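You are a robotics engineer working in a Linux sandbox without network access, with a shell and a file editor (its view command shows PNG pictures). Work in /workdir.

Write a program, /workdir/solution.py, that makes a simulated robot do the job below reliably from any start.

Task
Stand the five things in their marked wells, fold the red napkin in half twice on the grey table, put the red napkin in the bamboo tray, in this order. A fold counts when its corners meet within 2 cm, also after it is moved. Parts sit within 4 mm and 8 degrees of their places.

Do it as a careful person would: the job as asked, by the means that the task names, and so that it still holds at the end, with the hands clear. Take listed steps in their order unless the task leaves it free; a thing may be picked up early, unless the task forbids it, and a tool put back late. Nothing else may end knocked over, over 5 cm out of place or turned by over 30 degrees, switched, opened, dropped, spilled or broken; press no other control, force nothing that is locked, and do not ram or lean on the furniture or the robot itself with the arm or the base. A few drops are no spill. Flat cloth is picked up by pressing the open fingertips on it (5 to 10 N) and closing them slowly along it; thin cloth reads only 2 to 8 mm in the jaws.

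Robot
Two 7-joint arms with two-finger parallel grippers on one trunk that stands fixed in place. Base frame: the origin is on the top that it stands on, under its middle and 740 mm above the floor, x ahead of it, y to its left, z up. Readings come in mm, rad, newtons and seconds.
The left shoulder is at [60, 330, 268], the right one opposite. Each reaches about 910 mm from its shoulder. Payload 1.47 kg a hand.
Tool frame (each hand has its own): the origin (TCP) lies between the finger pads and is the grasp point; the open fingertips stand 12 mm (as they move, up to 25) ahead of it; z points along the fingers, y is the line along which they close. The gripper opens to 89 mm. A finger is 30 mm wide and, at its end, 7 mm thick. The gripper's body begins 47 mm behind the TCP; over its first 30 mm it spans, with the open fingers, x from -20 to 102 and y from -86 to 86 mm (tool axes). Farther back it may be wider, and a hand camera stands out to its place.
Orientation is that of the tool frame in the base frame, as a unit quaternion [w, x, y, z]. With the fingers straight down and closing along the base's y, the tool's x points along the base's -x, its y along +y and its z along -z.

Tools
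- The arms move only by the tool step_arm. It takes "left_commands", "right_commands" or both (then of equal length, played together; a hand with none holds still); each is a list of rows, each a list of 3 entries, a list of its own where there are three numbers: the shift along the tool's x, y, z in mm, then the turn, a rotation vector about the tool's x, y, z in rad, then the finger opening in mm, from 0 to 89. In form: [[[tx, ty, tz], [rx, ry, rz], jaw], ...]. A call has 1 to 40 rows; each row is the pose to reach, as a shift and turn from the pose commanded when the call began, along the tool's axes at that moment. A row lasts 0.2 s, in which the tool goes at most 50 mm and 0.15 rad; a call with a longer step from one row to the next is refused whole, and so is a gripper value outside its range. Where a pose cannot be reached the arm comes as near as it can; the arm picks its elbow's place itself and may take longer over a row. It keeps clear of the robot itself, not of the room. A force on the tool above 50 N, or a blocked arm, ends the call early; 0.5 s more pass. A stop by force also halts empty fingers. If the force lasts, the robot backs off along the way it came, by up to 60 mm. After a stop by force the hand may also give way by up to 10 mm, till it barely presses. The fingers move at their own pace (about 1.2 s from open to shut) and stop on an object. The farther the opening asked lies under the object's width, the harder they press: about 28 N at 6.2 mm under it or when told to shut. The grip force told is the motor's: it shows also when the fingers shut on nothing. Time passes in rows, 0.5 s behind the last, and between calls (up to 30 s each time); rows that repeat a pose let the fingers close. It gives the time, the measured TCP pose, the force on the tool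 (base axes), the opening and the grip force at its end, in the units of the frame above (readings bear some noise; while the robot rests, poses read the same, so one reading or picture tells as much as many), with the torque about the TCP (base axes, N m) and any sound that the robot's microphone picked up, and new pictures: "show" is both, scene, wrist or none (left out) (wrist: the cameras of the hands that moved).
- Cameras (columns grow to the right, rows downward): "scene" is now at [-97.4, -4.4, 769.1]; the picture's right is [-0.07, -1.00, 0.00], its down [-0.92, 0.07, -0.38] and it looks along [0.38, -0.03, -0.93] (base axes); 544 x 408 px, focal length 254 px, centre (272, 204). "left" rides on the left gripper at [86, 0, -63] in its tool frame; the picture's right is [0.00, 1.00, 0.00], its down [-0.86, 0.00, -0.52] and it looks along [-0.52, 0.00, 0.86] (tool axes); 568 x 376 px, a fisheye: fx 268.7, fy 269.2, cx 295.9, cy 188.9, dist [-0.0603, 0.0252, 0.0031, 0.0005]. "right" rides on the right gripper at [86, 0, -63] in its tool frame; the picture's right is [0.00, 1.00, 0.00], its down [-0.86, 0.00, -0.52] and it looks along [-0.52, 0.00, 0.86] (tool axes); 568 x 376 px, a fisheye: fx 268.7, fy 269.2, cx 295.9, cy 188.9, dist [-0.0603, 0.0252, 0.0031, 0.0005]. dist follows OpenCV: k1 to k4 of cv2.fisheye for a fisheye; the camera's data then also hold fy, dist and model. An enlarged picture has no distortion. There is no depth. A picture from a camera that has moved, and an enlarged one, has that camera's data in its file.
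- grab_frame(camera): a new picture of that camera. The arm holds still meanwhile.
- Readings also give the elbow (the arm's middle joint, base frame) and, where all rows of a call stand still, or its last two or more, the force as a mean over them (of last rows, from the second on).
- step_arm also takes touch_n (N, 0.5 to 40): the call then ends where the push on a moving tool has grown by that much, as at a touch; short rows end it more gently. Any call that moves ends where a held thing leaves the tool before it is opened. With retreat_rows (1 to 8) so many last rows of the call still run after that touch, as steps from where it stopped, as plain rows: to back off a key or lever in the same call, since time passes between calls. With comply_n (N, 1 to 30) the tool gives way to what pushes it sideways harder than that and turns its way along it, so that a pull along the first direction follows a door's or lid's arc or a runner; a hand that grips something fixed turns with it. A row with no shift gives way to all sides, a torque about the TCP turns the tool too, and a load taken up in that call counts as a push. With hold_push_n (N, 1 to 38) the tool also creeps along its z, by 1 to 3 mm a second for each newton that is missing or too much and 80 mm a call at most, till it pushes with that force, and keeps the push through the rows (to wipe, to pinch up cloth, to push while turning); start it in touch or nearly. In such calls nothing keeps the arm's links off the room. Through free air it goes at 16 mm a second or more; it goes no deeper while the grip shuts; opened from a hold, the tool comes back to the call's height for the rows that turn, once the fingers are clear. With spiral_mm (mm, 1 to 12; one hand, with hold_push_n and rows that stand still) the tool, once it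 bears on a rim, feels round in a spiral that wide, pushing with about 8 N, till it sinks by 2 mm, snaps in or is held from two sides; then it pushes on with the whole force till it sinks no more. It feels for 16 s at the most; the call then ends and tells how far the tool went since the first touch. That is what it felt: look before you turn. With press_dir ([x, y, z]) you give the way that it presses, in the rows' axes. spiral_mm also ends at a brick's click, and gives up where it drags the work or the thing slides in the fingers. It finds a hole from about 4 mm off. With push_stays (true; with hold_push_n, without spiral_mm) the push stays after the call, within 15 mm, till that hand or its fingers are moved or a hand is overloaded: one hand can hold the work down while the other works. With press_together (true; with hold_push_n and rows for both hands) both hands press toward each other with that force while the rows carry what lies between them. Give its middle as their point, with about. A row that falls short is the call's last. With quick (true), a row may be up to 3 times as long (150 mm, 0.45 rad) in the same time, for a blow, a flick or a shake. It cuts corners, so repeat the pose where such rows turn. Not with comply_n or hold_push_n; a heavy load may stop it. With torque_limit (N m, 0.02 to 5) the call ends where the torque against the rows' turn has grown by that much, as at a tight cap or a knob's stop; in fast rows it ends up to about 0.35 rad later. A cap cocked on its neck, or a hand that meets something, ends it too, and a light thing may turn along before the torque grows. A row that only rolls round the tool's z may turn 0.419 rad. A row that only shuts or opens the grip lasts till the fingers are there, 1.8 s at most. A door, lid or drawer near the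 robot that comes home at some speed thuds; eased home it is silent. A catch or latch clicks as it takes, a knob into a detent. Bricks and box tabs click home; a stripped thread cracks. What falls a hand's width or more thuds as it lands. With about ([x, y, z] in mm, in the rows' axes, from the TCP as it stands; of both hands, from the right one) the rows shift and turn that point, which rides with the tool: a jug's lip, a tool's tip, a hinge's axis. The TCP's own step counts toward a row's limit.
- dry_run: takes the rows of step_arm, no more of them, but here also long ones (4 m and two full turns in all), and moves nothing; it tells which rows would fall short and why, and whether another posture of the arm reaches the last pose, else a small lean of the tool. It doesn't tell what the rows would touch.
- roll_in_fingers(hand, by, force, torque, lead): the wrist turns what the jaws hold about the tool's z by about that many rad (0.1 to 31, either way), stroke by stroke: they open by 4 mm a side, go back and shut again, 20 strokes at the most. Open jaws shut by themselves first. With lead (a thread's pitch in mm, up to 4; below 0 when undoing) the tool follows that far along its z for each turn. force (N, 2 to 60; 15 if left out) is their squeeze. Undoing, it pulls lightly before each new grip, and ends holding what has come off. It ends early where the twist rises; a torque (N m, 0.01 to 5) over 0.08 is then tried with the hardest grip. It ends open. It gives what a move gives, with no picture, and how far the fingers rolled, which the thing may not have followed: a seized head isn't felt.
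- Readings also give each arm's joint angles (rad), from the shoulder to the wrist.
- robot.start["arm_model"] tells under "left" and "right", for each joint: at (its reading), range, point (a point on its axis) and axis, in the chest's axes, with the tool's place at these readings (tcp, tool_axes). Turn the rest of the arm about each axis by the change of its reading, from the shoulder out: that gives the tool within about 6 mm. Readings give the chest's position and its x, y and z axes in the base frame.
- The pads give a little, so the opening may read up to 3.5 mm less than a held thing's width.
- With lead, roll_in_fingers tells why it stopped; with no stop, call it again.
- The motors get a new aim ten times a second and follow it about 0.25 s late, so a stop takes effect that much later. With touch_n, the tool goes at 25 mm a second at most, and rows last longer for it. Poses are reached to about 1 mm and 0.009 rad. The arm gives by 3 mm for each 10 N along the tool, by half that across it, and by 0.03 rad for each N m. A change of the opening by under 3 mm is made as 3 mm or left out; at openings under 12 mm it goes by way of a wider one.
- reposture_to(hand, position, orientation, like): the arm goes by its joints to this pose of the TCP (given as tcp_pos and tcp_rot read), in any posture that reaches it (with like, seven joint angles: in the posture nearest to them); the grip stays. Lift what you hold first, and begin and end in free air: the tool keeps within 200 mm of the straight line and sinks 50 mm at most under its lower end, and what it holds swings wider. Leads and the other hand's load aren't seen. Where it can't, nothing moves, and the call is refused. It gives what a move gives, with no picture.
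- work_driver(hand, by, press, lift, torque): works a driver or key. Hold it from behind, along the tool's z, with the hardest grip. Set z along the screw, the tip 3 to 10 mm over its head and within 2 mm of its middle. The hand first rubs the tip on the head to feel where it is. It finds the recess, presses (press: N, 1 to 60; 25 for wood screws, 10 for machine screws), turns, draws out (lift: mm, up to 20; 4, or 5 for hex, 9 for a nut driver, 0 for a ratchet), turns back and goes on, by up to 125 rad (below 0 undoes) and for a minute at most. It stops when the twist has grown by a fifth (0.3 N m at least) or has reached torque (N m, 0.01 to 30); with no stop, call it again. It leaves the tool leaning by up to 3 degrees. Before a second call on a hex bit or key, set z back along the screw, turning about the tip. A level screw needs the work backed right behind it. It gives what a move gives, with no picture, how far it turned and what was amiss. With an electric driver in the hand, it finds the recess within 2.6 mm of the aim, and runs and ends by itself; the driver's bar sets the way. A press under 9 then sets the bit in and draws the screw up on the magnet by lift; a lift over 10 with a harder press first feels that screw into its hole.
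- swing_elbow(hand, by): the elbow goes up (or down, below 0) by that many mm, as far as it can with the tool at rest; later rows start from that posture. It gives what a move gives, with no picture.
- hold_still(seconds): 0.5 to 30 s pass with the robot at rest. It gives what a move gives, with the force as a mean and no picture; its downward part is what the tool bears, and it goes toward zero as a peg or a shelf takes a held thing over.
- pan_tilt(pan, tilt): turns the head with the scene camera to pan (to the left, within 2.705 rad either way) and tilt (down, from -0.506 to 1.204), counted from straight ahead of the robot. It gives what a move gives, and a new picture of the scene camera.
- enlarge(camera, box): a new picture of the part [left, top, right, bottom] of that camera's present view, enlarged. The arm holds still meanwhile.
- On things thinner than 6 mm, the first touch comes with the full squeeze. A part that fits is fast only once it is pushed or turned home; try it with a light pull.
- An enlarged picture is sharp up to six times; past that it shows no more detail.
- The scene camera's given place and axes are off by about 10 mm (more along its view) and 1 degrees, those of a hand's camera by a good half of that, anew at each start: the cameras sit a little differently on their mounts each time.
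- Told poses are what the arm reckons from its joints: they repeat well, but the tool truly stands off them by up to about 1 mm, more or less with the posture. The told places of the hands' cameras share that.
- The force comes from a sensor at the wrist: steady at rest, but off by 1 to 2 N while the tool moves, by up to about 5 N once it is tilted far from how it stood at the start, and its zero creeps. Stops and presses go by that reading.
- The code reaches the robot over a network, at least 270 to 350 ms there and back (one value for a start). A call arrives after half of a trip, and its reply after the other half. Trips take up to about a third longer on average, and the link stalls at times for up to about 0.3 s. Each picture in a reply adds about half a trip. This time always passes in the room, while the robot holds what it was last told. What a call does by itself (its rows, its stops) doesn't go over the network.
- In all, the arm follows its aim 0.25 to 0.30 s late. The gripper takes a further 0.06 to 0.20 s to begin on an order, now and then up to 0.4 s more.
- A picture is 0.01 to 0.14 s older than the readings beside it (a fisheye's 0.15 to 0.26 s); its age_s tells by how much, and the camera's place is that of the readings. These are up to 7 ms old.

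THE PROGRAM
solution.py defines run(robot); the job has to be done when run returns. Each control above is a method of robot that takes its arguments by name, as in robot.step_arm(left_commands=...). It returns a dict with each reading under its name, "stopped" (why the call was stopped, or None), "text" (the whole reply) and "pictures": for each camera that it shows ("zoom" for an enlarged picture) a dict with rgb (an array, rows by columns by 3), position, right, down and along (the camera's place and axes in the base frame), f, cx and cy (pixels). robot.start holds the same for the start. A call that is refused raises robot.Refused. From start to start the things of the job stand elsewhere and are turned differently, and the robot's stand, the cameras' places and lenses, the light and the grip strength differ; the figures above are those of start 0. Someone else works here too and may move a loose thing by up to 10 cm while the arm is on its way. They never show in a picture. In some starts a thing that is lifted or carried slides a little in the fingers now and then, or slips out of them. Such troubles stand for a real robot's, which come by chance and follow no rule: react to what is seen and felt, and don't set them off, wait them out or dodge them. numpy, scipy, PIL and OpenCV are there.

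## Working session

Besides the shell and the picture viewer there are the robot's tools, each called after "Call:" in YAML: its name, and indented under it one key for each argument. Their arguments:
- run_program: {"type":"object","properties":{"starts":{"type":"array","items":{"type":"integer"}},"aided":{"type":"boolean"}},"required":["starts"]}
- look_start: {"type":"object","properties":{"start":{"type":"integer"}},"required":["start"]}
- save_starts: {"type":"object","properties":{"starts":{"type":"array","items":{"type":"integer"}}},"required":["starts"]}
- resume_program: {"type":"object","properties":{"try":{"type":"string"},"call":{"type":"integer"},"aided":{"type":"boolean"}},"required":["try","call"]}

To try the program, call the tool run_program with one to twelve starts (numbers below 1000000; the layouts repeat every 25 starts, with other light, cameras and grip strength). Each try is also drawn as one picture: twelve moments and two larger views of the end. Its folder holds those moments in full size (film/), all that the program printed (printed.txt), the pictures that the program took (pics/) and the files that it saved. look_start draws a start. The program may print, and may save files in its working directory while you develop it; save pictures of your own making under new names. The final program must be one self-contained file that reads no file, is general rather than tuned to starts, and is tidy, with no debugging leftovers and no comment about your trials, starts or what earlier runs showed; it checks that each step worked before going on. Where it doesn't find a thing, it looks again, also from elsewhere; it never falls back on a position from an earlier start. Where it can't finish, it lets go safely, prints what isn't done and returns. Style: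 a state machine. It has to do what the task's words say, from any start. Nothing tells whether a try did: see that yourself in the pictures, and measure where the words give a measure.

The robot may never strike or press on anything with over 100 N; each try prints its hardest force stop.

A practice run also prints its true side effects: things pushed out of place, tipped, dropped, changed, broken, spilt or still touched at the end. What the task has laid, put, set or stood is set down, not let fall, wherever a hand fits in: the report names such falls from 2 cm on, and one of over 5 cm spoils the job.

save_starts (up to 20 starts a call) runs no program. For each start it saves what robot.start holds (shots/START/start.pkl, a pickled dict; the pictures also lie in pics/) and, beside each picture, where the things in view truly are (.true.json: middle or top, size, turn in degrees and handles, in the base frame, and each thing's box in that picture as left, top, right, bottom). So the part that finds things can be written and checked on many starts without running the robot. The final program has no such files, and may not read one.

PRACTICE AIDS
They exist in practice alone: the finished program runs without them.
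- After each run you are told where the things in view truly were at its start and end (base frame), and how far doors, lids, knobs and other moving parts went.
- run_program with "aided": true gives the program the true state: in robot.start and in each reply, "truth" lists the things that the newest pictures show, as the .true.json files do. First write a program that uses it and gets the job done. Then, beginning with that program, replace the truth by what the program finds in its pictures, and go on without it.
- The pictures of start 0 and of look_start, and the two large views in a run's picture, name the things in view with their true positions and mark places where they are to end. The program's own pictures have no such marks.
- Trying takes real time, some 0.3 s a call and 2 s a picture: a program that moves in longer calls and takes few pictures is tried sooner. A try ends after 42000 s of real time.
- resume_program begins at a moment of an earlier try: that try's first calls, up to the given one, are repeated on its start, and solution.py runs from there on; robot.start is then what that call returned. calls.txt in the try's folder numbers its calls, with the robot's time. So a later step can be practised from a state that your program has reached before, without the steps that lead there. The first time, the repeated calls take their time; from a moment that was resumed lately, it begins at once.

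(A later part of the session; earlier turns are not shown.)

```bash
cd /workdir && ls && wc -l src/* && cat build.py && ls dev | head -150
```

```text
build.py
dev
pics
runs
shots
solution.py
src
src_v1
src_v2
src_v3
src_v4
src_v5
src_v6
start0
tab.py
   421 src/a_motion.py
   228 src/b_vision.py
   214 src/c_things.py
   225 src/d_cloth.py
   392 src/e_hands.py
   614 src/f_job.py
  2094 total
"""build.py [dev tail files...]: concatenates src/*.py (and dev tails) into solution.py"""
import sys,glob
text=''.join(open(f).read() for f in sorted(glob.glob('src/*.py')))
for f in sys.argv[1:]: text+='\n\n'+open(f).read()
open('solution.py','w').write(text); compile(text,'solution.py','exec'); print(len(text.split('\n')),'lines')
base.py
c1.py
e1.py
e2.py
e3.py
e4.py
e5.py
e6.py
e7.py
e8.py
fix.py
fixed.py
hands.py
k1.py
k2.py
k3.py
k4.py
kin.py
lib.py
lim.py
log.py
ly.py
m.py
mont.py
outl.pkl
p1.py
pv.py
pv2.py
pv3.py
q.py
queue.txt
r1.py
show.sh
spy.py
spy2.py
src_old
src_old2
sub.py
sum.py
t1.py
t10.py
t11.py
t12.py
t13.py
t14.py
t2.py
t20.py
t21.py
t22.py
t23.py
t24.py
t25.py
t26.py
t27.py
t28.py
t29.py
t3.py
t30.py
t31.py
t32.py
t33.py
t34.py
t35.py
t36.py
t4.py
t40.py
t41.py
t42.py
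t43.py
t44.py
t45.py
t46.py
t47.py
t5.py
t50.py
t51.py
t52.py
t53.py
t54.py
t55.py
t56.py
t57.py
t58.py
t59.py
t6.py
t60.py
t61.py
t62.py
t63.py
t64.py
t65.py
t66.py
t67.py
t68.py
t69.py
t7.py
t70.py
t71.py
t72.py
t73.py
t74.py
t75.py
t76.py
t8.py
t9.py
trace.py
v1.py
vw.py
whole.py
x.py
y.py
z.py
zj.py
zv.py
```

```bash
cd /workdir && cat src/f_job.py
```

```text
# ---------------------------------------------------------------- the job

# Poses of the right hand from which its camera looks.
LOOKOUTS = (pose_of((323, -200), 315, PI, 0.3), pose_of((452, -80), 322, PI, 0.41),
            pose_of((323, 100), 315, PI, 0.3))
OVERVIEWS = (pose_of((510, -330), 250, 2.85, 0.92), pose_of((440, -540), 260, 2.05, 0.92),
             pose_of((450, -100), 260, -2.1, 0.92))
WELL_VIEWS = (((-50, -20), 130, -0.3, 0.0), ((-90, -60), 140, 1.7, 0.6), ((-10, -40), 170, 2.97, 0.54))

WELL_ORDER = (3, 4, 2, 1, 0)    # in which the fingers have room beside the filled wells
SEATED = 8.0                    # a thing that stops no higher than this over its seat is in its well
PARTLY_OPEN = 0.55 * SIDE ** 2  # the area that such a napkin covers
NEARLY_OPEN = 0.97 * SIDE ** 2
FRONT_RIGHT = -PI / 4           # where the folded napkin's loose corners are to lie, seen from its middle
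MOST_TROUBLES = 14
MOST_HANDLINGS = 8
MOST_SPREADS = 18
MOST_SCOOPS = 3


class Job:
    """The state machine: each state is a method that returns the next one."""

    def __init__(self, robot):
        self.rig = Rig(robot)
        self.troubles = 0
        self.handlings = 0              # of fallen things
        self.tray = None                # x, y, turn
        self.wells = {}                 # label: number of its well
        self.waiting = list(KINDS)      # the things that are not in their wells yet
        self.places = {}                # kind: where it stands on the table
        self.in_doubt = False           # whether a thing may have fallen
        self.fallen = None              # kind, place, turn
        self.cloth = None               # places that the napkin covers meanwhile
        self.held = None                # the thing in the right hand
        self.grip = None                # the pose in which it was gripped
        self.upright = None             # its axis, in the tool frame
        self.front = None               # the x of the table's front edge
        self.areas = []                 # that the napkin covered before each spreading
        self.last_hold = np.zeros(2)    # where the hands last let go of the napkin
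        self.repeats = 0                # how often in a row they have held that side
        self.stroked = False            # whether it was last drawn over the table's edge
        self.folds = 0
        self.loose = 0.0                # the way from the twice folded napkin's middle to its loose corners
        self.slides = 0
        self.scoops = 0                 # that were let go again
        self.outline = None
        self.tips = []
        self.corners = None             # of the folded napkin
        self.stowed = False

    def run(self):
        state = self.locate_tray
        while state:
            try:
                state = state()
            except (Trouble, self.rig.robot.Refused) as trouble:
                print("Trouble:", trouble)
                self.troubles += 1
                state = self.recover if self.troubles <= MOST_TROUBLES + 2 else None
        self.report()

    def report(self):
        undone = [f"the {kind.name} is not in its well" for kind in self.waiting]
        undone += ["the napkin is not folded twice"] * (self.folds < 2)
        undone += ["the napkin is not in the tray"] * (not self.stowed)
        print("Not done: " + "; ".join(undone) + "." if undone else "The job is done.")

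    # ---- after trouble

    def recover(self):
        """Sets down what the hands hold, lifts them clear, and starts over from looking."""
        rig = self.rig
        if self.held and self.still_held():
            self.put_back()
        self.held, self.in_doubt = None, True
        if any(holds_cloth(rig, hand) for hand in HANDS):
            self.lay_down()
        for hand in HANDS:
            if rig.gap(hand) < 80:
                rig.set_jaws([hand], min(89.0, max(30.0, rig.gap(hand) + 14)))
        rig.play(rig.lines({hand: [hovering(rig.pose(hand))] for hand in HANDS}, 25))
        return self.locate_tray if self.troubles < MOST_TROUBLES else None

    def still_held(self):
        return abs(self.rig.gap("right") - 2 * self.held.radius + 1) < 4.5

    def put_back(self):
        """Stands the held thing where it was taken from or, if there is no way there, where the hand is."""
        rig, pose = self.rig, self.rig.pose("right")
        way = carry_poses(self.held, self.grip, self.well_of(self.held), pose[3])
        by_the_middle = [way[1]] if pose[1] > way[1][1] else []
        try:
            rig.move({"right": [raised(pose, max(0.0, way[0][2] - pose[2]))]}, 30)
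            for stop in (*by_the_middle, way[0]):
                rig.travel("right", raised(stop, 40))
            rig.move({"right": [raised(self.grip, 30)]}, 30)
        except Trouble as trouble:
            print("Trouble:", trouble)
        pose = rig.pose("right")
        rig.feel({"right": [raised(pose, self.grip[2] - 8 - pose[2])]}, 3, 3)

    def lay_down(self):
        """Lowers cloth that still hangs in the fingers onto the free part of the table."""
        rig = self.rig
        stage = stage_of(rig, [hand for hand in HANDS if holds_cloth(rig, hand)])
        for hand in set(HANDS) - set(stage):
            rig.play(rig.lines({hand: [raised(rig.pose(hand), 60)]}))
            rig.park_left() if hand == "left" else rig.travel(hand, ASIDE)
        shift = (STRIP_X, self.free_limit() - 170) - middle_of(stage)
        high = {hand: eased_pose(hand, pose[:2], max(pose[2], 330), pose[3]) for hand, pose in stage.items()}
        over, low = [{hand: eased_pose(hand, pose[:2] + shift + (0, on), z, pose[3]) for hand, pose in stage.items()}
                     for on, z in ((-60, 330), (90, 80))]
        rig.play(rig.lines(goals_of(high, over, low), 35))
        rig.feel(goals_of(lifted(stage_of(rig, stage), -62)), 5, 5)

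    # ---- the tray

    def sight_tray(self):
        """Finds the tray roughly; a closer measure of it is kept unless it has moved."""
        self.rig.park_left()
        for pose in (*LOOKOUTS[::-1], *OVERVIEWS):
            self.rig.travel("right", pose, 89)
            tray = find_tray(self.rig.look("right"))
            if tray is not None:
                if self.tray is None or length((tray - self.tray) * (1, 1, 150)) > 14:
                    self.tray = tray
                return
        raise Trouble("the tray does not show")

    def locate_tray(self):
        self.sight_tray()
        return self.measure_wells if self.waiting else self.feel_table_edge

    def measure_wells(self):
        """Sees the empty wells from three sides, which also tells how the hand's camera sits."""
        rig, sightings, fix = self.rig, [], self.rig.fix["right"]
        empty = [self.wells[kind.label] for kind in self.waiting] if self.wells else list(range(5))
        for offset, z, heading, pitch in WELL_VIEWS:
            pose = pose_of(on_tray(self.tray, offset), z, heading + self.tray[2], pitch)
            rig.travel("right", hovering(pose) if len(empty) < 5 else pose, 89)
            wells, reach = on_tray(self.tray, WELLS), 14 if sightings or self.wells else 35
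            around = corners_of(wells.min(0) - reach - 25, wells.max(0) + reach + 25)
            view = rig.look("right", at_height(around, WELL_TOP))
            found = find_wells(view, self.tray, empty, reach)
            if len(found) >= (1 if self.wells else 3):
                sightings.append((view, list(found), view.project(at_height(list(found.values()), WELL_TOP))))
                self.tray, rig.fix["right"], miss = calibrate(sightings, self.tray, fix, bool(self.wells))
                if miss > 3:
                    rig.fix["right"] = fix
                    raise Trouble("the wells do not lie in their row")
        if len(sightings) < (1 if self.wells else 3):
            raise Trouble("the wells do not show")
        self.wells = self.wells or read_labels(view, self.tray)
        self.waiting.sort(key=lambda kind: WELL_ORDER.index(self.wells[kind.label]))
        return self.survey_things

    def well_of(self, kind):
        return on_tray(self.tray, WELLS[self.wells[kind.label]])

    # ---- the five things

    def survey_things(self):
        """Finds the things that are still to be placed. In doubt it looks farther, and for fallen ones too."""
        views, plan = [], Plan((-56, -560), (540, self.tray[1] + 125 if self.in_doubt else 60), 2.0)
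        free = np.all([length(plan.places - post) > radius for post, radius in (
            ((0, 0), 120), (self.rig.arms["left"].foot, 145), (self.rig.arms["right"].foot, 75),
            *[(self.well_of(kind), 38) for kind in KINDS if kind not in self.waiting])], axis=0)
        for pose in OVERVIEWS + LOOKOUTS * self.in_doubt:
            self.rig.travel("right", pose, 89)
            views.append(self.rig.look("right"))
        self.places = find_things(views, self.waiting, plan, free & (plan.places[..., 0] > 40))
        missing = [kind for kind in self.waiting if kind not in self.places]
        if not self.in_doubt:
            self.in_doubt = bool(missing)
            return self.survey_things if missing else self.pick
        lying = {kind: find_fallen(views, kind, plan, free, np.radians(np.arange(0, 180, 12)))
                 for kind in missing or self.waiting[:1]}
        kind = max(lying, key=lambda kind: lying[kind][0])
        if lying[kind][0] > LEAST_LYING_SCORE + 0.07 * (not missing):
            self.places.pop(kind, None)
            self.fallen, self.cloth = (kind, *lying[kind][1:]), CLOTH_PLAN.places[red_patches(views[-2], 10.0) > 0]
            return self.stand_up
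        if not self.places:
            raise Trouble(f"the {kind.name} does not show")
        return self.pick

    def floor_at(self, place):
        if beyond_tray(self.tray, place) > 0:
            return 0.0
        return TRAY_FLOOR if turned(place - self.tray[:2], -self.tray[2])[0] > TRAY_OPEN[0, 0] else WELL_TOP

    def obstacles(self):
        """The things that stand on the table or in their wells, as (kind, place, floor)."""
        return ([(kind, place, 0.0) for kind, place in self.places.items()]
                + [(kind, self.well_of(kind), TRAY_FLOOR) for kind in KINDS if kind not in self.waiting])

    def has_room(self, kind, pose):
        """Whether the right hand can come down to the pose, open for the kind."""
        arm = self.rig.arms["right"]
        if clearance(pose, kind.opening, self.obstacles()) < 4 or arm.foot_room(pose, kind.opening) < FOOT_ROOM:
            return False
        postures = [arm.posture(stop) for stop in (pose, hovering(pose))]
        return all(joints is not None and room_between(arm.balls(joints), MAST_BALLS) > 0 for joints in postures)

    def free_spots(self, kind):
        """Places on the bare table, each with a heading for the hand, the roomiest first."""
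        rated = []
        for spot in Plan((200, -380), (441, self.free_limit() - 40), 40.0).places.reshape(-1, 2):
            room = min([length(self.cloth - spot).min(initial=200) - 30]
                       + [length(place - spot) - other.radius - 40 for other, place, _ in self.obstacles()])
            for heading in np.arange(12) * PI / 6 if room > 8 else ():
                hand = clearance(stood_up(kind, spot, heading), 89, self.obstacles())
                rated.append((min(room, hand, 45) - 0.05 * length(spot - (360, -300)), spot, heading))
        return [(spot, heading) for _, spot, heading in sorted(rated, key=lambda entry: -entry[0])]

    def grip_for_fallen(self):
        """Looks at the fallen thing's ends. Returns a grip, and whether that is the one to stand it up by."""
        rig, (kind, place, turn) = self.rig, self.fallen
        floor, ways = self.floor_at(place), []
        for pitch, heading in product((FALLEN_PITCH, 0.1, 0.5), (turn, turn + PI)):
            grip = fallen_grip(kind, place, floor, heading, pitch)
            if not self.has_room(kind, grip) or ways and pitch != FALLEN_PITCH:
                continue
            rig.travel("right", hovering(grip), kind.opening)
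            rig.move({"right": [raised(grip, 85)]})
            view = rig.look("right")
            rig.move({"right": [hovering(grip)]})
            plan = Plan(place - 70, place + 71, 2.0)
            near = np.all(np.abs(turned(plan.places - place, -heading)) < (22, 12), axis=-1)
            score, *closer = find_fallen([view], kind, plan, near, heading + np.radians(np.arange(-20, 21, 5)), floor)
            seen, heading = closer if score > LEAST_LYING_SCORE else (place, heading)
            seen = seen - 0.7 * turned(seen - place, -heading)[0] * unit(heading)
            marks = end_marks(view, kind, seen, floor, heading) if pitch == FALLEN_PITCH else 0.0
            ways.append((marks, fallen_grip(kind, seen, floor, heading, pitch)))
        if not ways:
            raise Trouble(f"there is no way to grip the fallen {kind.name}")
        marks, grip = max(ways, key=lambda way: way[0])
        return grip, len(ways) == 2 or marks > LEAST_MARKS

    def way_to_free_spot(self, kind, grip, standing):
        """Poses that take a fallen thing to where it stands, or lies with both its ends in reach."""
        rig = self.rig
        for spot, heading in self.free_spots(kind):
            heading = grip[3] + wrap(heading - grip[3])
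            goal = stood_up(kind, spot, heading) if standing else fallen_grip(kind, spot, 0.0, heading, grip[4])
            later = [] if standing else [fallen_grip(kind, spot, 0.0, heading + turn) for turn in (0, PI)]
            way = [hovering(grip), hovering(goal), raised(goal, 16)]
            if all(self.has_room(kind, pose) for pose in (goal, *later)) and rig.can_follow("right", way):
                return way
        raise Trouble(f"there is no room for the fallen {kind.name}")

    def stand_up(self):
        """Stands the fallen thing on a free spot; if its top is out of reach, first lays it there."""
        rig, kind = self.rig, self.fallen[0]
        grip, standing = self.grip_for_fallen()
        rig.travel("right", hovering(grip), kind.opening)
        if not rig.can_follow("right", [grip]):
            rig.repose("right", rig.arms["right"].posture(hovering(grip)))
        way = self.way_to_free_spot(kind, grip, standing)
        rig.move({"right": [raised(grip, 30)]}, 25)
        rig.feel({"right": [grip]}, 4, 4)
        rig.set_jaws(["right"], 2 * kind.radius - 8)
        self.held, self.grip = kind, rig.pose("right")
        if not self.still_held():
            raise Trouble(f"the {kind.name} is not in the fingers")
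        rig.move({"right": way}, 30)
        rig.feel({"right": [raised(way[-1], -32)]}, 3, 3)
        rig.set_jaws(["right"], kind.opening)
        self.held, back = None, approach_pose(rig.pose("right"))
        rig.move({"right": [back, hovering(back)]}, 25)
        self.handlings += 1
        return self.survey_things if self.handlings < MOST_HANDLINGS else None

    def approach(self):
< truncated lines 278-327 >
...e(f"the {kind.name} and its well do not both show")
        self.tray[:2] += well - self.well_of(kind)
        foot = top - kind.height * (rig.measured("right")[1] @ self.upright)[:2]
        return shifted(pose, well - foot)

    def lower_to(self, seat):
        """Lowers the held thing by touch, more firmly once it has entered its well. Returns what is lacking."""
        for force in (3, 9):
            self.rig.feel({"right": [raised(seat, -4)]}, 2.5, force)
            if not self.still_held():
                raise Trouble(f"the {self.held.name} has left the fingers")
            lacking = self.rig.measured("right")[0][2] - seat[2]
            if not SEATED < lacking < WELL_TOP - TRAY_FLOOR - 4.5:
                break
        return lacking

    def place(self):
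        """Stands the thing in its well; where it meets the rim, it is tried round the spot where it sank farthest."""
        rig, kind, above = self.rig, self.held, self.aim_at_well()
        low = raised(above, WELL_TOP + 8 - CARRY_HEIGHT)
        rig.move({"right": [above, raised(low, 10)]}, 25)
        least, offsets = np.inf, [np.zeros(2)]
        while offsets:
            offset = offsets.pop(0)
            rig.move({"right": [shifted(low, offset)]}, 5)
            lacking = self.lower_to(raised(shifted(above, offset), TRAY_FLOOR - CARRY_HEIGHT))
            if lacking < SEATED:
                rig.set_jaws(["right"], 2 * kind.radius + 12)
                rig.move({"right": [shifted(above, offset)]}, 25)
                return self.check_seat
            rig.move({"right": [shifted(low, offset)]}, 10)
            if lacking < least - 2:
                least, offsets = lacking, [*(offset + 2.0 * ring(6)), *(offset + 4.2 * ring(10))]
        raise Trouble(f"the {kind.name} does not go into its well")

    def check_seat(self):
        """Looks for the thing's top over its well, from farther back if it does not show."""
        rig, kind, self.held = self.rig, self.held, None
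        pose = rig.pose("right")
        for back, up in ((0, 0), (40, 20), (20, 70)):
            rig.travel("right", raised(shifted(pose, -back * unit(pose[3])), up), 89 if back else None)
            top = trace_top(rig.look("right"), kind, self.well_of(kind), TRAY_FLOOR, 5.0)
            if top is not None and length(top - self.well_of(kind)) < 5:
                self.waiting, self.in_doubt = [other for other in self.waiting if other.name != kind.name], False
                return self.survey_things if self.waiting else self.feel_table_edge
        raise Trouble(f"the {kind.name} does not show in its well")

    # ---- the napkin

    def free_limit(self):
        """The y up to which the table is free for the napkin."""
        return min(100.0, on_tray(self.tray, corners_of(-TRAY_SIZE / 2, TRAY_SIZE / 2))[:, 1].min() - 35)

    def feel_table_edge(self):
        """Finds the table's front edge with the side of the shut fingers."""
        rig, y = self.rig, self.free_limit() - 300
        for x in () if self.front else (540, 590, 640):
            below = tip_pose((x, y), -10, 0.0)
            rig.travel("right", hovering(below), 0)
            rig.move({"right": [raised(below, 45)]})
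            if not rig.feel({"right": [below]}, 5, 3) and rig.feel({"right": [shifted(below, (-110, 0))]}, 4, 2):
                self.front = rig.measured("right")[0][0] - 15
            rig.move({"right": [shifted(raised(rig.pose("right"), 6), (6, 0)), hovering(rig.pose("right"))]})
            if self.front:
                break
        if not self.front:
            raise Trouble("the table's front edge is not to be felt")
        return self.survey_napkin

    def safe_ways(self, plans):
        """The ways to carry out the plans that keep the hands off the tray and what stands in it."""
        seated = np.c_[at_height(on_tray(self.tray, WELLS), 52), WELL_RADII + 10]
        rim = evenly(on_tray(self.tray, corners_of(*TRAY_OPEN)), 5.0)
        return roomiest(self.rig, [plan for plan in plans if all(
            pose[0] + 12 + 16 * abs(np.sin(pose[3])) < self.front and length(rim - pose[:2]).min() > 42
            for pose in plan.pinches.values())], seated)

    def napkin_outlines(self, poses, count, z=1.0):
        """The napkin's outline from that many of the poses."""
        self.rig.park_left()
        outlines = []
        for pose in (*poses, *OVERVIEWS):
            self.rig.travel("right", pose, 89)
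            outline = napkin_outline(self.rig.look("right"), z)
            outlines += [] if outline is None else [outline]
            if len(outlines) == count:
                return outlines
        raise Trouble("the napkin does not show")

    def survey_napkin(self):
        """Checks whether the napkin lies open, unless it has been folded."""
        if self.folds:
            return self.survey_folds
        first, self.outline, last = self.napkin_outlines(LOOKOUTS, 3)
        self.tips = tips_of(self.outline, (first, last))
        slack = max(0, sum(area > NEARLY_OPEN for area in self.areas) - 2)
        return self.fold_once if lies_open(self.outline, self.tips, self.stroked, slack) else self.spread

    def survey_folds(self):
        """Checks the folds that were made, and whether the napkin lies ready to be taken by its faces."""
        self.outline, = self.napkin_outlines(LOOKOUTS[1:], 1, 2.0 * self.folds)
        self.corners = folded_corners(self.outline, self.folds, self.front)
        if self.corners is None:
            self.folds = 0
            return self.survey_napkin
        if self.folds == 2:
            self.loose += min((wrap(angle_of(corner - self.corners.mean(0)) - self.loose)
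                               for corner in self.corners), key=abs)
            if abs(self.loose - FRONT_RIGHT) > 0.45:
                return self.turn_round
        if length(self.corners[:2] - self.jutting_side()).max() > 5 + self.slides:
            return self.slide_out
        self.slides = 0
        return self.fold_again if self.folds == 1 else self.stow

    def reach_for(self, plans):
        """Brings the hands over the pinches of the first plan that the robot can carry out."""
        for plan in islice(plans, 10):
            if take_up_position(self.rig, plan.stages(), PINCH_OPENING):
                self.check_unmoved(next(reversed(plan.pinches)))
                return plan
        return None

    def check_unmoved(self, hand):
        flat = self.folds or area_of(self.outline) > NEARLY_OPEN
        if has_moved(self.rig.look(hand), self.outline, 25 if flat else 55):
            raise Trouble("the napkin is not where it was seen")

    def times_held(self, plan):
        return self.repeats * (length(middle_of(plan.pinches) - self.last_hold) < 70)

    def ways_to_spread(self):
        """By a smooth side, over the table's edge if it can be; or else by what seems an edge; where
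        that has not helped for a while, with one hand. A side that was just held would keep its flaws."""
        outline, table = self.outline, (self.front, self.free_limit())
        plans = [(doubt + 18 * (not plan.strokes) + 25 * self.times_held(plan) * (self.stroked >= plan.strokes), plan)
                 for doubt, *pair in smooth_sides(outline, self.tips)
                 for plan in side_spreadings(*pair, *table) if self.times_held(plan) < 2]
        for _, plan in sorted(plans, key=lambda entry: entry[0]):
            yield from self.safe_ways([plan])[:2]
        if len(self.areas) % 4 or max(self.areas[-2:]) > PARTLY_OPEN:
            for insets, held in (((55, 80), 0), ((55, 105), 1)):
                for pair, inset in product(likely_edges(outline, self.tips)[:7], insets):
                    for plan in rough_spreadings(outline, *pair, inset, *table):
                        if self.times_held(plan) <= held and (self.areas[-1] > PARTLY_OPEN or not plan.strokes):
                            yield from self.safe_ways([plan])[:1]
        for tip in sorted(self.tips, key=lambda tip: -tip.trust):
            yield from self.safe_ways(draggings(corner_pinch(tip, 1), table[1]))[:1]
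        yield from self.safe_ways(draggings(over_cloth(outline.mean(0), PI / 2), table[1]))

    def spread(self):
        """Hangs the napkin from an edge, pulls it taut and lays it out on the table."""
        rig = self.rig
        self.areas.append(area_of(self.outline))
        if len(self.areas) > MOST_SPREADS:
            return None
        plan = self.reach_for(self.ways_to_spread())
        if plan is None:
            raise Trouble("there is no way to take hold of the napkin")
        self.stroked = False
        take_hold(rig, plan)
        carry_cloth(rig, plan.lifting(), 45)
        rig.feel(goals_of(plan.laying(plan.widest)[0]), 4, 2.5)
        taut = length(span_of(below(stage_of(rig, plan.pinches))))
        carry_cloth(rig, plan.laying(taut - 5), 35)
        self.repeats, self.last_hold = self.times_held(plan) + 1, middle_of(stage_of(rig, plan.pinches))
        smooth_out(rig, plan.pinches)
        lift_off(rig, plan.pinches)
        self.stroked = plan.strokes
        return self.survey_napkin

    def fold_once(self):
        """Lifts the napkin by its middle line and lays it down doubled, along x."""
        rig = self.rig
        plan = self.reach_for(way for ends in middle_lines(self.outline, self.tips)
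                              for way in self.safe_ways(halvings(ends, self.free_limit()))[:2])
        if plan is None:
            return self.spread
        self.stroked = False
        take_hold(rig, plan)
        carry_cloth(rig, plan.lifting(), 25)
        carry_cloth(rig, plan.laying(plan.widest), 25)
        self.repeats, self.last_hold = 2, middle_of(stage_of(rig, HANDS))
        rig.set_jaws(HANDS, 26)
        self.folds, self.scoops = 1, 0
        lift_off(rig, HANDS, (0, -26))
        return self.survey_napkin

    def jutting_side(self):
        """Where the folded napkin's front side has to lie to be taken by its faces; farther out after a miss."""
        side, x = self.corners[:2], self.front + OVERHANG + 4 * (self.folds - 1) + 5 * min(self.scoops, 2)
        middle, half = np.clip(side[:, 1].mean(), -45, self.free_limit() - 90), length(side[1] - side[0]) / 2
        return np.array([[x, middle - half], [x, middle + half]])

    def slide_out(self):
        """Presses on the folded napkin and slides it until its end juts over the table's front edge."""
        rig, side, goal = self.rig, self.corners[:2], self.jutting_side()
        self.slides += 1
        inward = SIDE / self.folds - 50 if (side - goal)[:, 0].mean() > 0 else goal[0, 0] - self.front + 24
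        start, end = pressing_stage(side, inward), pressing_stage(goal, inward)
        if not take_up_position(rig, [lifted(start, 125), start, end], 30):
            self.folds = 0
            raise Trouble("there is no way to slide the napkin")
        self.check_unmoved("right")
        rig.move(goals_of(lifted(start, 25), start), 35)
        work_on_cloth(rig, start, end, (30, 30), 4)
        lift_off(rig, HANDS)
        return self.survey_napkin

    def take_jutting_end(self):
        """Returns where the fingertips hold the napkin's front end.

        Where the jaws do not read the thickness of its layers, they let it go again and None is returned.
        """
        rig = self.rig
        places = {hand: np.array([self.front + 5, y]) for hand, (_, y) in side_places(self.corners[:2]).items()}
        if not take_up_position(rig, scooping(places), EDGE_OPENING):
            raise Trouble("the hands cannot reach under the napkin")
        self.check_unmoved("right")
        scoop_up(rig, places)
        excess = np.array([rig.gap(hand) for hand in HANDS]) - LAYER * 2 ** self.folds
        least = -0.7 * self.folds
        if np.all((excess > least) & (excess < 2.2)) or self.scoops >= MOST_SCOOPS and excess.min() > least:
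            self.scoops = 0
            return places
        let_go(rig, places, SCOOP_HEIGHT, SCOOP_LEAN)
        self.scoops += 1
        if self.scoops > MOST_SCOOPS:
            raise Trouble("the napkin's layers are not in the fingers")
        return None

    def fold_again(self):
        """Turns the jutting end over, so that its loose corners come onto those of the other end.

        What the fingers have drawn in while they shut shows in how far the other end has followed.
        """
        rig, places = self.rig, side_places(self.corners[:1:-1])
        head, tail = [edges_at(self.outline, corner) for corner in self.corners[1:3]]
        head[0] = max(head[0], tail[0] + SIDE + 1)
        start = self.take_jutting_end()
        if start is None:
            return self.survey_napkin
        end = moved(places, *(tail - places["left"] + (head - start["left"]) * (1, -1) + (5, 0)))
        carry_cloth(rig, turning_over(start, moved(end, 16))[:3], 25)
        outline = napkin_outline(rig.look("right"), 2.0)
        drawn = np.zeros(2) if outline is None else edges_at(outline, tail + (8, 0)) - tail
        end = moved(end, 2 * drawn[0], drawn[1])
        carry_cloth(rig, turning_over(start, end)[3:], 25)
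        let_go(rig, end, 16, -0.2)
        self.folds, self.loose = 2, FRONT_RIGHT + PI
        return self.survey_napkin

    def turn_round(self):
        """Presses on the twice folded napkin and turns it until its loose corners lie in front."""
        rig, middle, lack = self.rig, self.corners.mean(0), self.loose - FRONT_RIGHT
        turn = 1.1 * lack + 0.25 * np.sign(lack)    # the cloth lags behind the fingertips
        heading = angle_of(middle - rig.arms["right"].foot) + turn / 2
        start, *way, end = [{"right": over_cloth(middle, heading - share * turn)} for share in (0, 0.4, 0.75, 1)]
        if not take_up_position(rig, [lifted(start, 125), start, *way], EDGE_OPENING):
            raise Trouble("there is no way to turn the napkin")
        self.check_unmoved("right")
        rig.move(goals_of(lifted(start, 25), start), 35)
        work_on_cloth(rig, start, end, (EDGE_OPENING, EDGE_OPENING), 5)
        self.loose = FRONT_RIGHT + 0.06 * lack
        lift_off(rig, start)
        return self.survey_napkin

    def stow(self):
        """Takes the folded napkin by its loose corners and lays it in the tray."""
        rig = self.rig
        self.sight_tray()
        start = self.take_jutting_end()
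        if start is None:
            return self.survey_napkin
        x = 116 - (self.corners[:2, 0].mean() - self.front)
        end = side_places(on_tray(self.tray, np.array([[x, -103], [x, 63]])))
        carry_cloth(rig, stowing(start, end), 28)
        let_go(rig, end, TRAY_FLOOR + 15, 0.4)
        return self.check_tray

    def check_tray(self):
        outline, = self.napkin_outlines(LOOKOUTS[::-1], 1, TRAY_FLOOR + 4)
        self.stowed = beyond_tray(self.tray, outline).max() < 5 and folded_corners(outline, 2, self.front) is not None
        return None if self.stowed else self.survey_napkin


def run(robot):
    Job(robot).run()
```

```bash
cd /workdir && sed -n 274,330p src/f_job.py
```

```text
        self.handlings += 1
        return self.survey_things if self.handlings < MOST_HANDLINGS else None

    def approach(self):
        """Brings the open hand near a thing that it can grip. Returns its kind, hold and heading."""
        rig, placing = self.rig, PLACING_HEADING + self.tray[2]
        for kind, place in self.places.items():
            others = [entry for entry in self.obstacles() if entry[0] is not kind]
            ways = ways_to_grip(rig.arms["right"], kind, place, others, self.well_of(kind), placing)
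            for hold, heading in islice(ways, 12):
                grip = grip_pose(hold, place, self.floor_at(place), heading)
                try:
                    rig.travel("right", approach_pose(grip), kind.opening)
                except Trouble:
                    continue
                carry = carry_poses(hold, grip, self.well_of(kind), placing)
                if rig.reaches({"right": [raised(grip, 40), grip, *carry[:2]]}):
                    return kind, hold, heading
        raise Trouble("there is no way to grip a thing")

    def pick(self):
        rig = self.rig
        kind, hold, heading = self.approach()
        floor = self.floor_at(self.places[kind])
        place = trace_top(rig.look("right"), kind, self.places[kind], floor, 10.0)
        if place is None:
            raise Trouble(f"the {kind.name} is not where it was seen")
        self.grip = grip_pose(hold, place, floor, heading)
        rig.move({"right": [raised(self.grip, 60), self.grip]}, 22)
        rig.set_jaws(["right"], 2 * kind.radius - 8)
        self.held, self.upright = hold, rig.measured("right")[1].T @ UP
        if not self.still_held():
            raise Trouble(f"the {kind.name} is not in the fingers")
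        return self.carry

    def carry(self):
        way = carry_poses(self.held, self.grip, self.well_of(self.held), PLACING_HEADING + self.tray[2])
        self.rig.move({"right": way}, 35)
        if not self.still_held():
            raise Trouble(f"the {self.held.name} has left the fingers")
        return self.place

    def aim_at_well(self):
        """The pose that has the held thing's foot over its well, from one picture of both."""
        rig, kind = self.rig, self.held
        number, pose = self.wells[kind.label], rig.pose("right")
        top = pose[:2] + kind.reach * unit(pose[3])
        view = rig.look("right", np.vstack([
            at_height(top + ring(8) * (kind.top + 10), CARRY_HEIGHT + kind.height),
            at_height(self.well_of(kind) + ring(8) * (kind.top + 20), WELL_TOP)]))
        well = find_wells(view, self.tray, [number], 6).get(number)
        top = trace_top(view, kind, top, CARRY_HEIGHT, 6.0, np.ones(view.rgb.shape[:2], np.float32))
        if well is None or top is None:
            raise Trouble(f"the {kind.name} and its well do not both show")
        self.tray[:2] += well - self.well_of(kind)
        foot = top - kind.height * (rig.measured("right")[1] @ self.upright)[:2]
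        return shifted(pose, well - foot)
```

```bash
cd /workdir && cat src/e_hands.py
```

```text
# ---------------------------------------------------------------- handling cloth

PINCH_OPENING = 44.0
PINCH_FORCE = 6.0
CORNER_INSET = 34.0     # of a pinch, along the edge that it closes along
NEAREST = 138.0         # that the two hands come to each other
STRIP_X = 318.0         # the middle of the strip along y on which the napkin is laid
ASIDE = pose_of((400, -480), 300, PI)  # where the right hand waits
SETTLED = "held thing"  # is in the reason for a stop also when cloth only settles in the fingers
SHOULDERS = {"left": np.array([60, 330, 268]), "right": np.array([60, -330, 268])}

# A stage is a dict with a pose for each hand that takes part in a move.


def goals_of(*stages):
    return {hand: [stage[hand] for stage in stages] for hand in stages[0]}


def middle_of(stage):
    return np.mean([pose[:2] for pose in stage.values()], axis=0)


def span_of(stage):
    """From the right hand to the left one; zero if only one takes part."""
    poses = list(stage.values())
    return poses[0][:2] - poses[-1][:2]


def lifted(stage, by):
    return {hand: raised(pose, by) for hand, pose in stage.items()}


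def widened(stage, apart):
    """The stage with the hands that far apart."""
    middle, scale = middle_of(stage), apart / max(length(span_of(stage)), 1.0)
    return {hand: shifted(pose, (pose[:2] - middle) * (scale - 1)) for hand, pose in stage.items()}


def stage_of(rig, hands):
    return {hand: rig.pose(hand) for hand in hands}


def tip_pose(xy, z, heading, swing=(0.0, 0.0), opening=0.0):
    """The pose that has the fingertips' middle at a place. swing is the way they lean, and how far."""
    pose = pose_of(xy, z, heading, *turned(swing, -heading))
    pose[:3] -= finger_length(opening) * axes_of(pose)[:, 2]
    return pose


def eased_pose(hand, xy, z, heading, swing=(0.0, 0.0), reach=615):
    """The same for shut fingers; near to a shoulder, or far from its own, the hand leans to ease the reach."""
    wrist = np.r_[xy - 270 * np.sin(swing), z + 270 * np.cos(length(swing))]
    own, other = wrist - SHOULDERS[hand], (wrist - SHOULDERS[hand] * (1, -1, 1))[:2]
    excess = max(0.0, length(own) - reach) + min(0.0, length(own[:2]) - min(222 + z / 2, 310))
    ease = excess * unit(angle_of(own)) + min(0.0, length(other) - 165) * unit(angle_of(other))
    return tip_pose(xy, z, heading, swing + ease / 250)


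def level_pose(hand, xy, z, heading):
    """The same, but the hand only pitches, so that both fingertips can bear on the table."""
    swings = np.outer(sorted(np.linspace(-0.52, 0.52, 53), key=abs), unit(heading))
    swing = swings[np.minimum(length(xy - 270 * np.sin(swings) - SHOULDERS[hand][:2]), 232).argmax()]
    return tip_pose(xy, z + 15 * length(swing), heading, swing)


def over_cloth(xy, heading):
    return tip_pose(xy, 10.0, heading)


def below(stage):
    """The hands upright over the cloth, with their fingertips where the stage has them."""
    return {hand: over_cloth((pose[:3] + FINGERTIP * axes_of(pose)[:, 2])[:2], pose[3])
            for hand, pose in stage.items()}


def aloft(stage, z, swing=(0.0, 0.0)):
    """The stage at that height. A hand that reaches far across leans, so that its wrist stays on its own side."""
    def leaning(hand, y):
        side = np.sign(SHOULDERS[hand][1])
        return np.array(swing) - (0, side * np.clip((-side * y - 120) / 330, 0, 0.35))

    return {hand: eased_pose(hand, pose[:2], z, pose[3], leaning(hand, pose[1])) for hand, pose in stage.items()}


def bearing(stage, z=10.0):
    return {hand: level_pose(hand, pose[:2], z, pose[3]) for hand, pose in stage.items()}


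def holds_cloth(rig, hand):
    return rig.jaw[hand] == 0 and 0.5 < rig.gap(hand) < 16


def carry_cloth(rig, stages, stride):
    """Takes held cloth through the stages; one on the way that an arm cannot quite reach is passed by."""
    for _ in range(len(stages) + 1):
        stopped = rig.play(rig.lines(goals_of(*stages), stride))
        if stopped and SETTLED not in stopped or not all(holds_cloth(rig, hand) for hand in stages[0]):
            raise Trouble(stopped or "a hand does not hold the napkin")
        misses = [max(length(rig.measured(hand)[0] - pose[:3]) for hand, pose in stage.items()) for stage in stages]
        if misses[-1] < (3 if stopped else 20):
            return
        stages = stages[np.argmin(misses) + 1:] or stages[-1:]
    raise Trouble("a hand fell short with the napkin")


def lift_off(rig, hands, aside=(0, 0)):
    poses = {hand: shifted(rig.pose(hand), aside) for hand in hands}
    stages = [lifted(poses, 12), aloft(below(poses), 75), aloft(below(poses), 150)]
    try:
        rig.move(goals_of(*stages), 35)
    except Trouble:
        rig.move(goals_of(lifted(stage_of(rig, hands), 40), stages[-1]), 35)


def take_up_position(rig, stages, opening):
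    """Brings the hands to the first stage. Returns whether the robot can go on through the others."""
    try:
        rig.park_left()
        rig.travel("right", stages[0].get("right", ASIDE), opening)
        if "left" in stages[0]:
            rig.travel("left", stages[0]["left"], opening)
    except Trouble:
        return False
    return rig.reaches(goals_of(*stages))


# ---- pinching it up from the table

@dataclass
class Course:
    """How hanging cloth is laid out: the hands go from start along way, sinking, and it trails them."""
    start: np.ndarray
    way: float
    profile: tuple      # how far along, and how high, the fingertips are at each stage
    heading: float      # of the hands, or the opposite of it
    lean: float = 0.0   # of the fingers toward the trailing cloth, at the end
    drift: float = 0.0  # of the start along x, for each mm that the hands are apart


def along_the_table(end, way, drop, drag, heading, **others):
    """For cloth that hangs drop below the fingertips. Its lower edge is dragged, so as not to curl under."""
    profile = ((0, drop + 25), (10, drop + 12), (drag - 5, drop - 9), (drag + 30, drop - 29),
               (drag + drop - 20, 34), (drag + drop, 15))
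    return Course(end - (drag + drop) * unit(way), way, profile, heading, **others)


def over_the_edge(front, y):
    """Toward the robot from beyond the table, whose edge strokes out what is turned under."""
    profile = ((0, SIDE), (0, 140), (55, 125), (150, 60), (SIDE + 12, 28), (SIDE + 37, 15))
    return Course(np.array([front + 45, y]), PI, profile, 0.0)


@dataclass
class Handling:
    """A plan for pinching the cloth, lifting it and laying it out anew."""
    pinches: dict
    course: Course
    apart: float = 0.0  # the hands, when they have pinched
    widest: float = 0.0  # and at the most, when they have pulled the cloth taut

    @property
    def strokes(self):
        """Whether the cloth is drawn over the table's edge."""
        return self.course.way == PI

    def swung(self, share, apart):
        """The hands on their way from the pinches (share 0) round to the course's start (share 1)."""
        course, stage, turn = self.course, widened(self.pinches, apart), 0.0
        middle, start = middle_of(stage), course.start + (course.drift * apart, 0)
        if len(stage) == 2:
            turn = (course.way + PI / 4) % PI - PI / 4 - wrap(angle_of(span_of(stage)) - PI / 2)
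        return {hand: over_cloth(middle + share * (start - middle) + turned(pose[:2] - middle, share * turn),
                                 pose[3] + share * (turn + wrap(2 * (course.heading - pose[3] - turn)) / 2))
                for hand, pose in stage.items()}

    def lifting(self):
        return [aloft(self.swung(share, self.apart - 4), 20 + rise * (self.course.profile[0][1] - 20))
                for share, rise in ((0, 0.2), (0, 0.5), (0.08, 0.8), (0.3, 1), (0.65, 1), (1, 1))]

    def laying(self, apart):
        course, hanging = self.course, self.swung(1, apart)
        way, run = unit(course.way), course.profile[-1][0]
        return [aloft({hand: shifted(pose, ahead * way) for hand, pose in hanging.items()},
                      z, -course.lean * ahead / run * way) for ahead, z in course.profile]

    def stages(self):
        laying = self.laying(self.widest)
        return [aloft(self.pinches, 150), bearing(self.pinches), bearing(widened(self.pinches, self.apart)),
                *self.lifting(), *laying, bearing(below(laying[-1]))]

    def turned_hands(self):
        """The same plan for each way round that the hands can be."""
        for turns in product((0, PI), repeat=len(self.pinches)):
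            yield replace(self, pinches={hand: pose + [0, 0, 0, turn, 0, 0]
                                         for (hand, pose), turn in zip(self.pinches.items(), turns)})


def roomiest(rig, plans, obstacles):
    """Those ways to carry out the plans that the arms can follow, the roomiest first."""
    plans = [way for plan in plans for way in plan.turned_hands()]
    rooms = [rig.room_along(goals_of(*plan.stages()), obstacles) for plan in plans]
    return [plans[i] for i in np.argsort(rooms)[::-1] if rooms[i] > 9]


def edge_pinch(place, along, side):
    """A pinch that closes along an edge, which has the cloth to its left (side 1) or right (-1)."""
    inward = along + side * PI / 2
    return over_cloth(place + 14 * unit(inward), inward)


def corner_pinch(tip, side):
    """A pinch at a tip, on the edge that leaves it (side 1) or comes to it (-1)."""
    return edge_pinch(tip.place + CORNER_INSET * unit(tip.edges[side]), tip.edges[side], side)


def spreadings(one, other, widest, front, limit):
    """Plans for laying the cloth out, same face up and short of y = limit, by two pinches in their
    order on the outline: over the table's edge, and either way along the table."""
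    drop, apart = SIDE - 30, max(length(one[:2] - other[:2]) - PINCH_OPENING, NEAREST)
    courses = [over_the_edge(front, limit - SIDE / 2),
               *[along_the_table(np.array([front - 74, y]), way, drop, 45, PI / 2, drift=-0.5)
                 for y, way in ((limit - drop - 43, -PI / 2), (limit - 25, PI / 2))]]
    return [Handling(dict(zip(HANDS, order)), course, apart, max(widest, apart))
            for order, course in zip(((one, other), (one, other), (other, one)), courses)]


def side_spreadings(first, second, front, limit):
    """By the two corners of a side that lies smooth."""
    one, other = corner_pinch(first, 1), corner_pinch(second, -1)
    return spreadings(one, other, length(one[:2] - other[:2]) - PINCH_OPENING + 25, front, limit)


def rough_spreadings(outline, first, second, inset, front, limit):
    """By the edge between two tips. Only the surer corner is pinched itself, for a tip that is a fold
    would keep its crease; the other hand stays inset from its tip."""
    edge, steps = stretch(outline, first, second), int(inset / OUTLINE_STEP)
    pinches, run = [], len(edge) * OUTLINE_STEP - PINCH_OPENING
    for tip, other, side in ((first, second, 1), (second, first, -1)):
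        if tip.trust > other.trust:
            pinches.append(corner_pinch(tip, side))
            run -= CORNER_INSET
        else:
            place, way, _ = fit_line(edge[::side][steps - 10:steps + 11])
            pinches.append(edge_pinch(place, angle_of(way), side))
            run -= inset
    roomy = length(pinches[0][:2] - pinches[1][:2]) > NEAREST and run > NEAREST
    return spreadings(*pinches, min(run + 50, SIDE - 80), front, limit) if roomy else []


def draggings(pinch, limit):
    """By one hand; a corner comes to lie at the trailing end."""
    course = along_the_table(np.array([STRIP_X, limit - 25]), PI / 2, SIDE + 40, 45, PI / 2)
    return [Handling({hand: pinch}, course) for hand in HANDS]


def halvings(ends, limit):
    """Plans for lifting the cloth by the line between two places on its edges, so that it hangs
    doubled and taut, and for laying it down short of y = limit."""
    along = angle_of(ends[1] - ends[0])
    poses = [over_cloth(end + side * 16 * unit(along), along) for end, side in zip(ends, (1, -1))]
    apart, drop, drag = length(poses[0][:2] - poses[1][:2]), (SIDE - PINCH_OPENING) / 2, 75
    course = along_the_table(np.array([STRIP_X, limit + 6 - drag - drop]), -PI / 2, drop, drag, 0.0, lean=0.5)
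    return [Handling(dict(zip(HANDS, order)), course, apart, apart + 2) for order in (poses, poses[::-1])]


def work_on_cloth(rig, start, end, openings, force):
    """Goes from one stage to the other, and from one opening to the other, with the fingertips pressed down.

    Returns why it stopped, or None.
    """
    farthest = max(length((end[hand] - start[hand])[:4] * (1, 1, 0, 60)) for hand in start)
    shares = np.r_[np.zeros(8), np.linspace(0, 1, int(max(np.ptp(openings) / 4, farthest / 6)) + 2)[1:], 1]
    jaws = openings[0] + shares * (openings[1] - openings[0])
    stages = [{hand: raised(pose + share * (end[hand] - pose), finger_length(jaw) - finger_length(jaws[0]))
               for hand, pose in start.items()} for share, jaw in zip(shares, jaws)]
    return rig.play(goals_of(*stages), dict.fromkeys(start, jaws), hold_push_n=force)


def take_hold(rig, plan):
    """Shuts the fingertips along the cloth, which raises a ridge; a hand that gets none tries again."""
    pinches, drawn = bearing(plan.pinches), bearing(widened(plan.pinches, plan.apart))
    for opening in PINCH_OPENING + np.array([0, 6, 14]):
        rig.move(goals_of(lifted(pinches, 25), pinches), 35, opening)
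        if work_on_cloth(rig, pinches, drawn, (opening, 0), PINCH_FORCE):
            rig.set_jaws(pinches, 0)
        rig.play(goals_of(lifted(stage_of(rig, pinches), 14)))
        pinches = {hand: pose for hand, pose in pinches.items() if not 1.35 < rig.gap(hand) < 16}
        if not pinches:
            return
        rig.set_jaws(pinches, opening)
    raise Trouble("the napkin does not come up in the fingers")


def smooth_out(rig, hands):
    """Undoes the pinches. The hands come down inward, so that the loose ends trail outward; then the
    fingers open pressed on the cloth, and the outer ones draw the ridges out."""
    stage, opening = below(stage_of(rig, hands)), PINCH_OPENING + 12
    apart = length(span_of(stage))
    start = bearing(widened(stage, apart - 14), 4)
    rig.play(rig.lines(goals_of(bearing(stage, 14), start), 6))
    work_on_cloth(rig, start, bearing(widened(stage, apart + opening + 3), 4), (0, opening), 4)


# ---- taking it by its faces where it juts over the table's front edge

OVERHANG = 26.0
EDGE_OPENING = 84.0
SCOOP_LEAN = 0.68
SCOOP_HEIGHT = 11.0
OUTWARD = {"left": PI / 2, "right": -PI / 2}    # headings that keep the cameras apart


def side_places(side, inward=0.0):
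    """For each hand, a place by one end of a side of the folded cloth, which runs from right to left."""
    along = angle_of(side[1] - side[0])
    return {hand: side.mean(0) + out * unit(along) + inward * unit(along + PI / 2)
            for hand, out in zip(HANDS, (66.5, -66.5))}


def leaning_stage(places, z, lean, opening=0.0):
    """The hands side by side, leaning toward -x, each with its lower fingertip at its place
    and its upper one clear of the table."""
    stage = {}
    for hand, place in places.items():
        inward = np.array([-np.sign(lean), 0.0, 0.0]) * opening / 2
        pose = eased_pose(hand, place + inward[:2], z, OUTWARD[hand], np.array([-lean, 0.0]), 640)
        _, across, ahead = axes_of(pose).T
        upward = across * np.sign(across[2]) * opening / 2
        pose[:3] += (FINGERTIP - finger_length(opening)) * ahead + upward - inward
        stage[hand] = raised(pose, max(0.0, SCOOP_HEIGHT - z - 2 * upward[2]))
    return stage


def moved(places, x, y=0.0):
    return {hand: place + (x, y) for hand, place in places.items()}


def between(places, others, share):
    return {hand: place + share * (others[hand] - place) for hand, place in places.items()}


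def pressing_stage(side, inward):
    """The hands over the cloth, that far inward of the two ends of a side, where they can slide it."""
    turn = angle_of(side[1] - side[0]) - PI / 2
    return {hand: raised(over_cloth(place, OUTWARD[hand] + turn), 6)
            for hand, place in side_places(side, inward).items()}


def scooping(places):
    """Stages that bring a finger of each hand down past the jutting cloth, in under it, and up to the
    places; the last three brush the cloth outward and upward, so that it comes to lie along the pads."""
    sweep = ((-3, -41), (6, -20), (8, 6), (0, SCOOP_HEIGHT))
    return ([leaning_stage(moved(places, 40), z, 0.35, EDGE_OPENING) for z in (130, -17)]
            + [leaning_stage(moved(places, out), z, SCOOP_LEAN, EDGE_OPENING) for out, z in sweep])


def scoop_up(rig, places):
    """Lifts the jutting cloth on one finger of each hand, and shuts the other on it."""
    stages, jaws = scooping(places), np.r_[np.linspace(EDGE_OPENING, 0, 13)[1:], 0, 0]
    rig.move(goals_of(*stages[1:3]), 22)
    rig.move(goals_of(*stages[3:]), 8)
    stages = [leaning_stage(places, SCOOP_HEIGHT, SCOOP_LEAN, jaw) for jaw in jaws]
    if rig.play(goals_of(*stages), dict.fromkeys(places, jaws)):
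        rig.move(goals_of(stages[-1]), 5)


def turning_over(start, end):
    """Stages that carry the held end in an arc over the rest of the cloth; the third is the highest."""
    return [leaning_stage(between(start, end, share), z, lean) for share, z, lean in (
        (0.07, 48, 0.4), (0.22, 95, 0.3), (0.45, 120, 0.15), (0.7, 104, 0), (0.9, 58, -0.15), (1, 16, -0.2))]


def stowing(start, end):
    """Stages that lift the folded cloth clear, take it over the tray and draw it out on its floor."""
    hang = SIDE / 2 - OVERHANG
    over = moved(end, -hang - 20)
    return [leaning_stage(places, z, 0.4) for places, z in (
        (moved(start, -12), 50), (moved(start, -45), 125), (moved(start, -85), hang + 50),
        (between(moved(start, -85), over, 0.5), hang + 55), (over, hang + 45), (moved(over, 3), hang + 12),
        (moved(over, 50), hang - 22), (moved(end, -30), 50), (end, TRAY_FLOOR + 15))]


def let_go(rig, places, z, lean):
    """Draws the lower finger out from under the cloth's end, which settles, and lifts the hands."""
    shares, back = np.linspace(0, 1, 7)[1:], 30 * np.sign(lean)
    stages = [leaning_stage(moved(places, share * back), z, lean, 28 * share) for share in shares]
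    rig.play(goals_of(*stages), dict.fromkeys(places, 28 * shares))
    rig.move(goals_of(leaning_stage(moved(places, 1.15 * back), z + 20, lean, 28),
                      leaning_stage(moved(places, back), 75, lean, 28),
                      leaning_stage(moved(places, 40 if lean < 0 else 0), HOVER, 0.2, 28)), 25)
```

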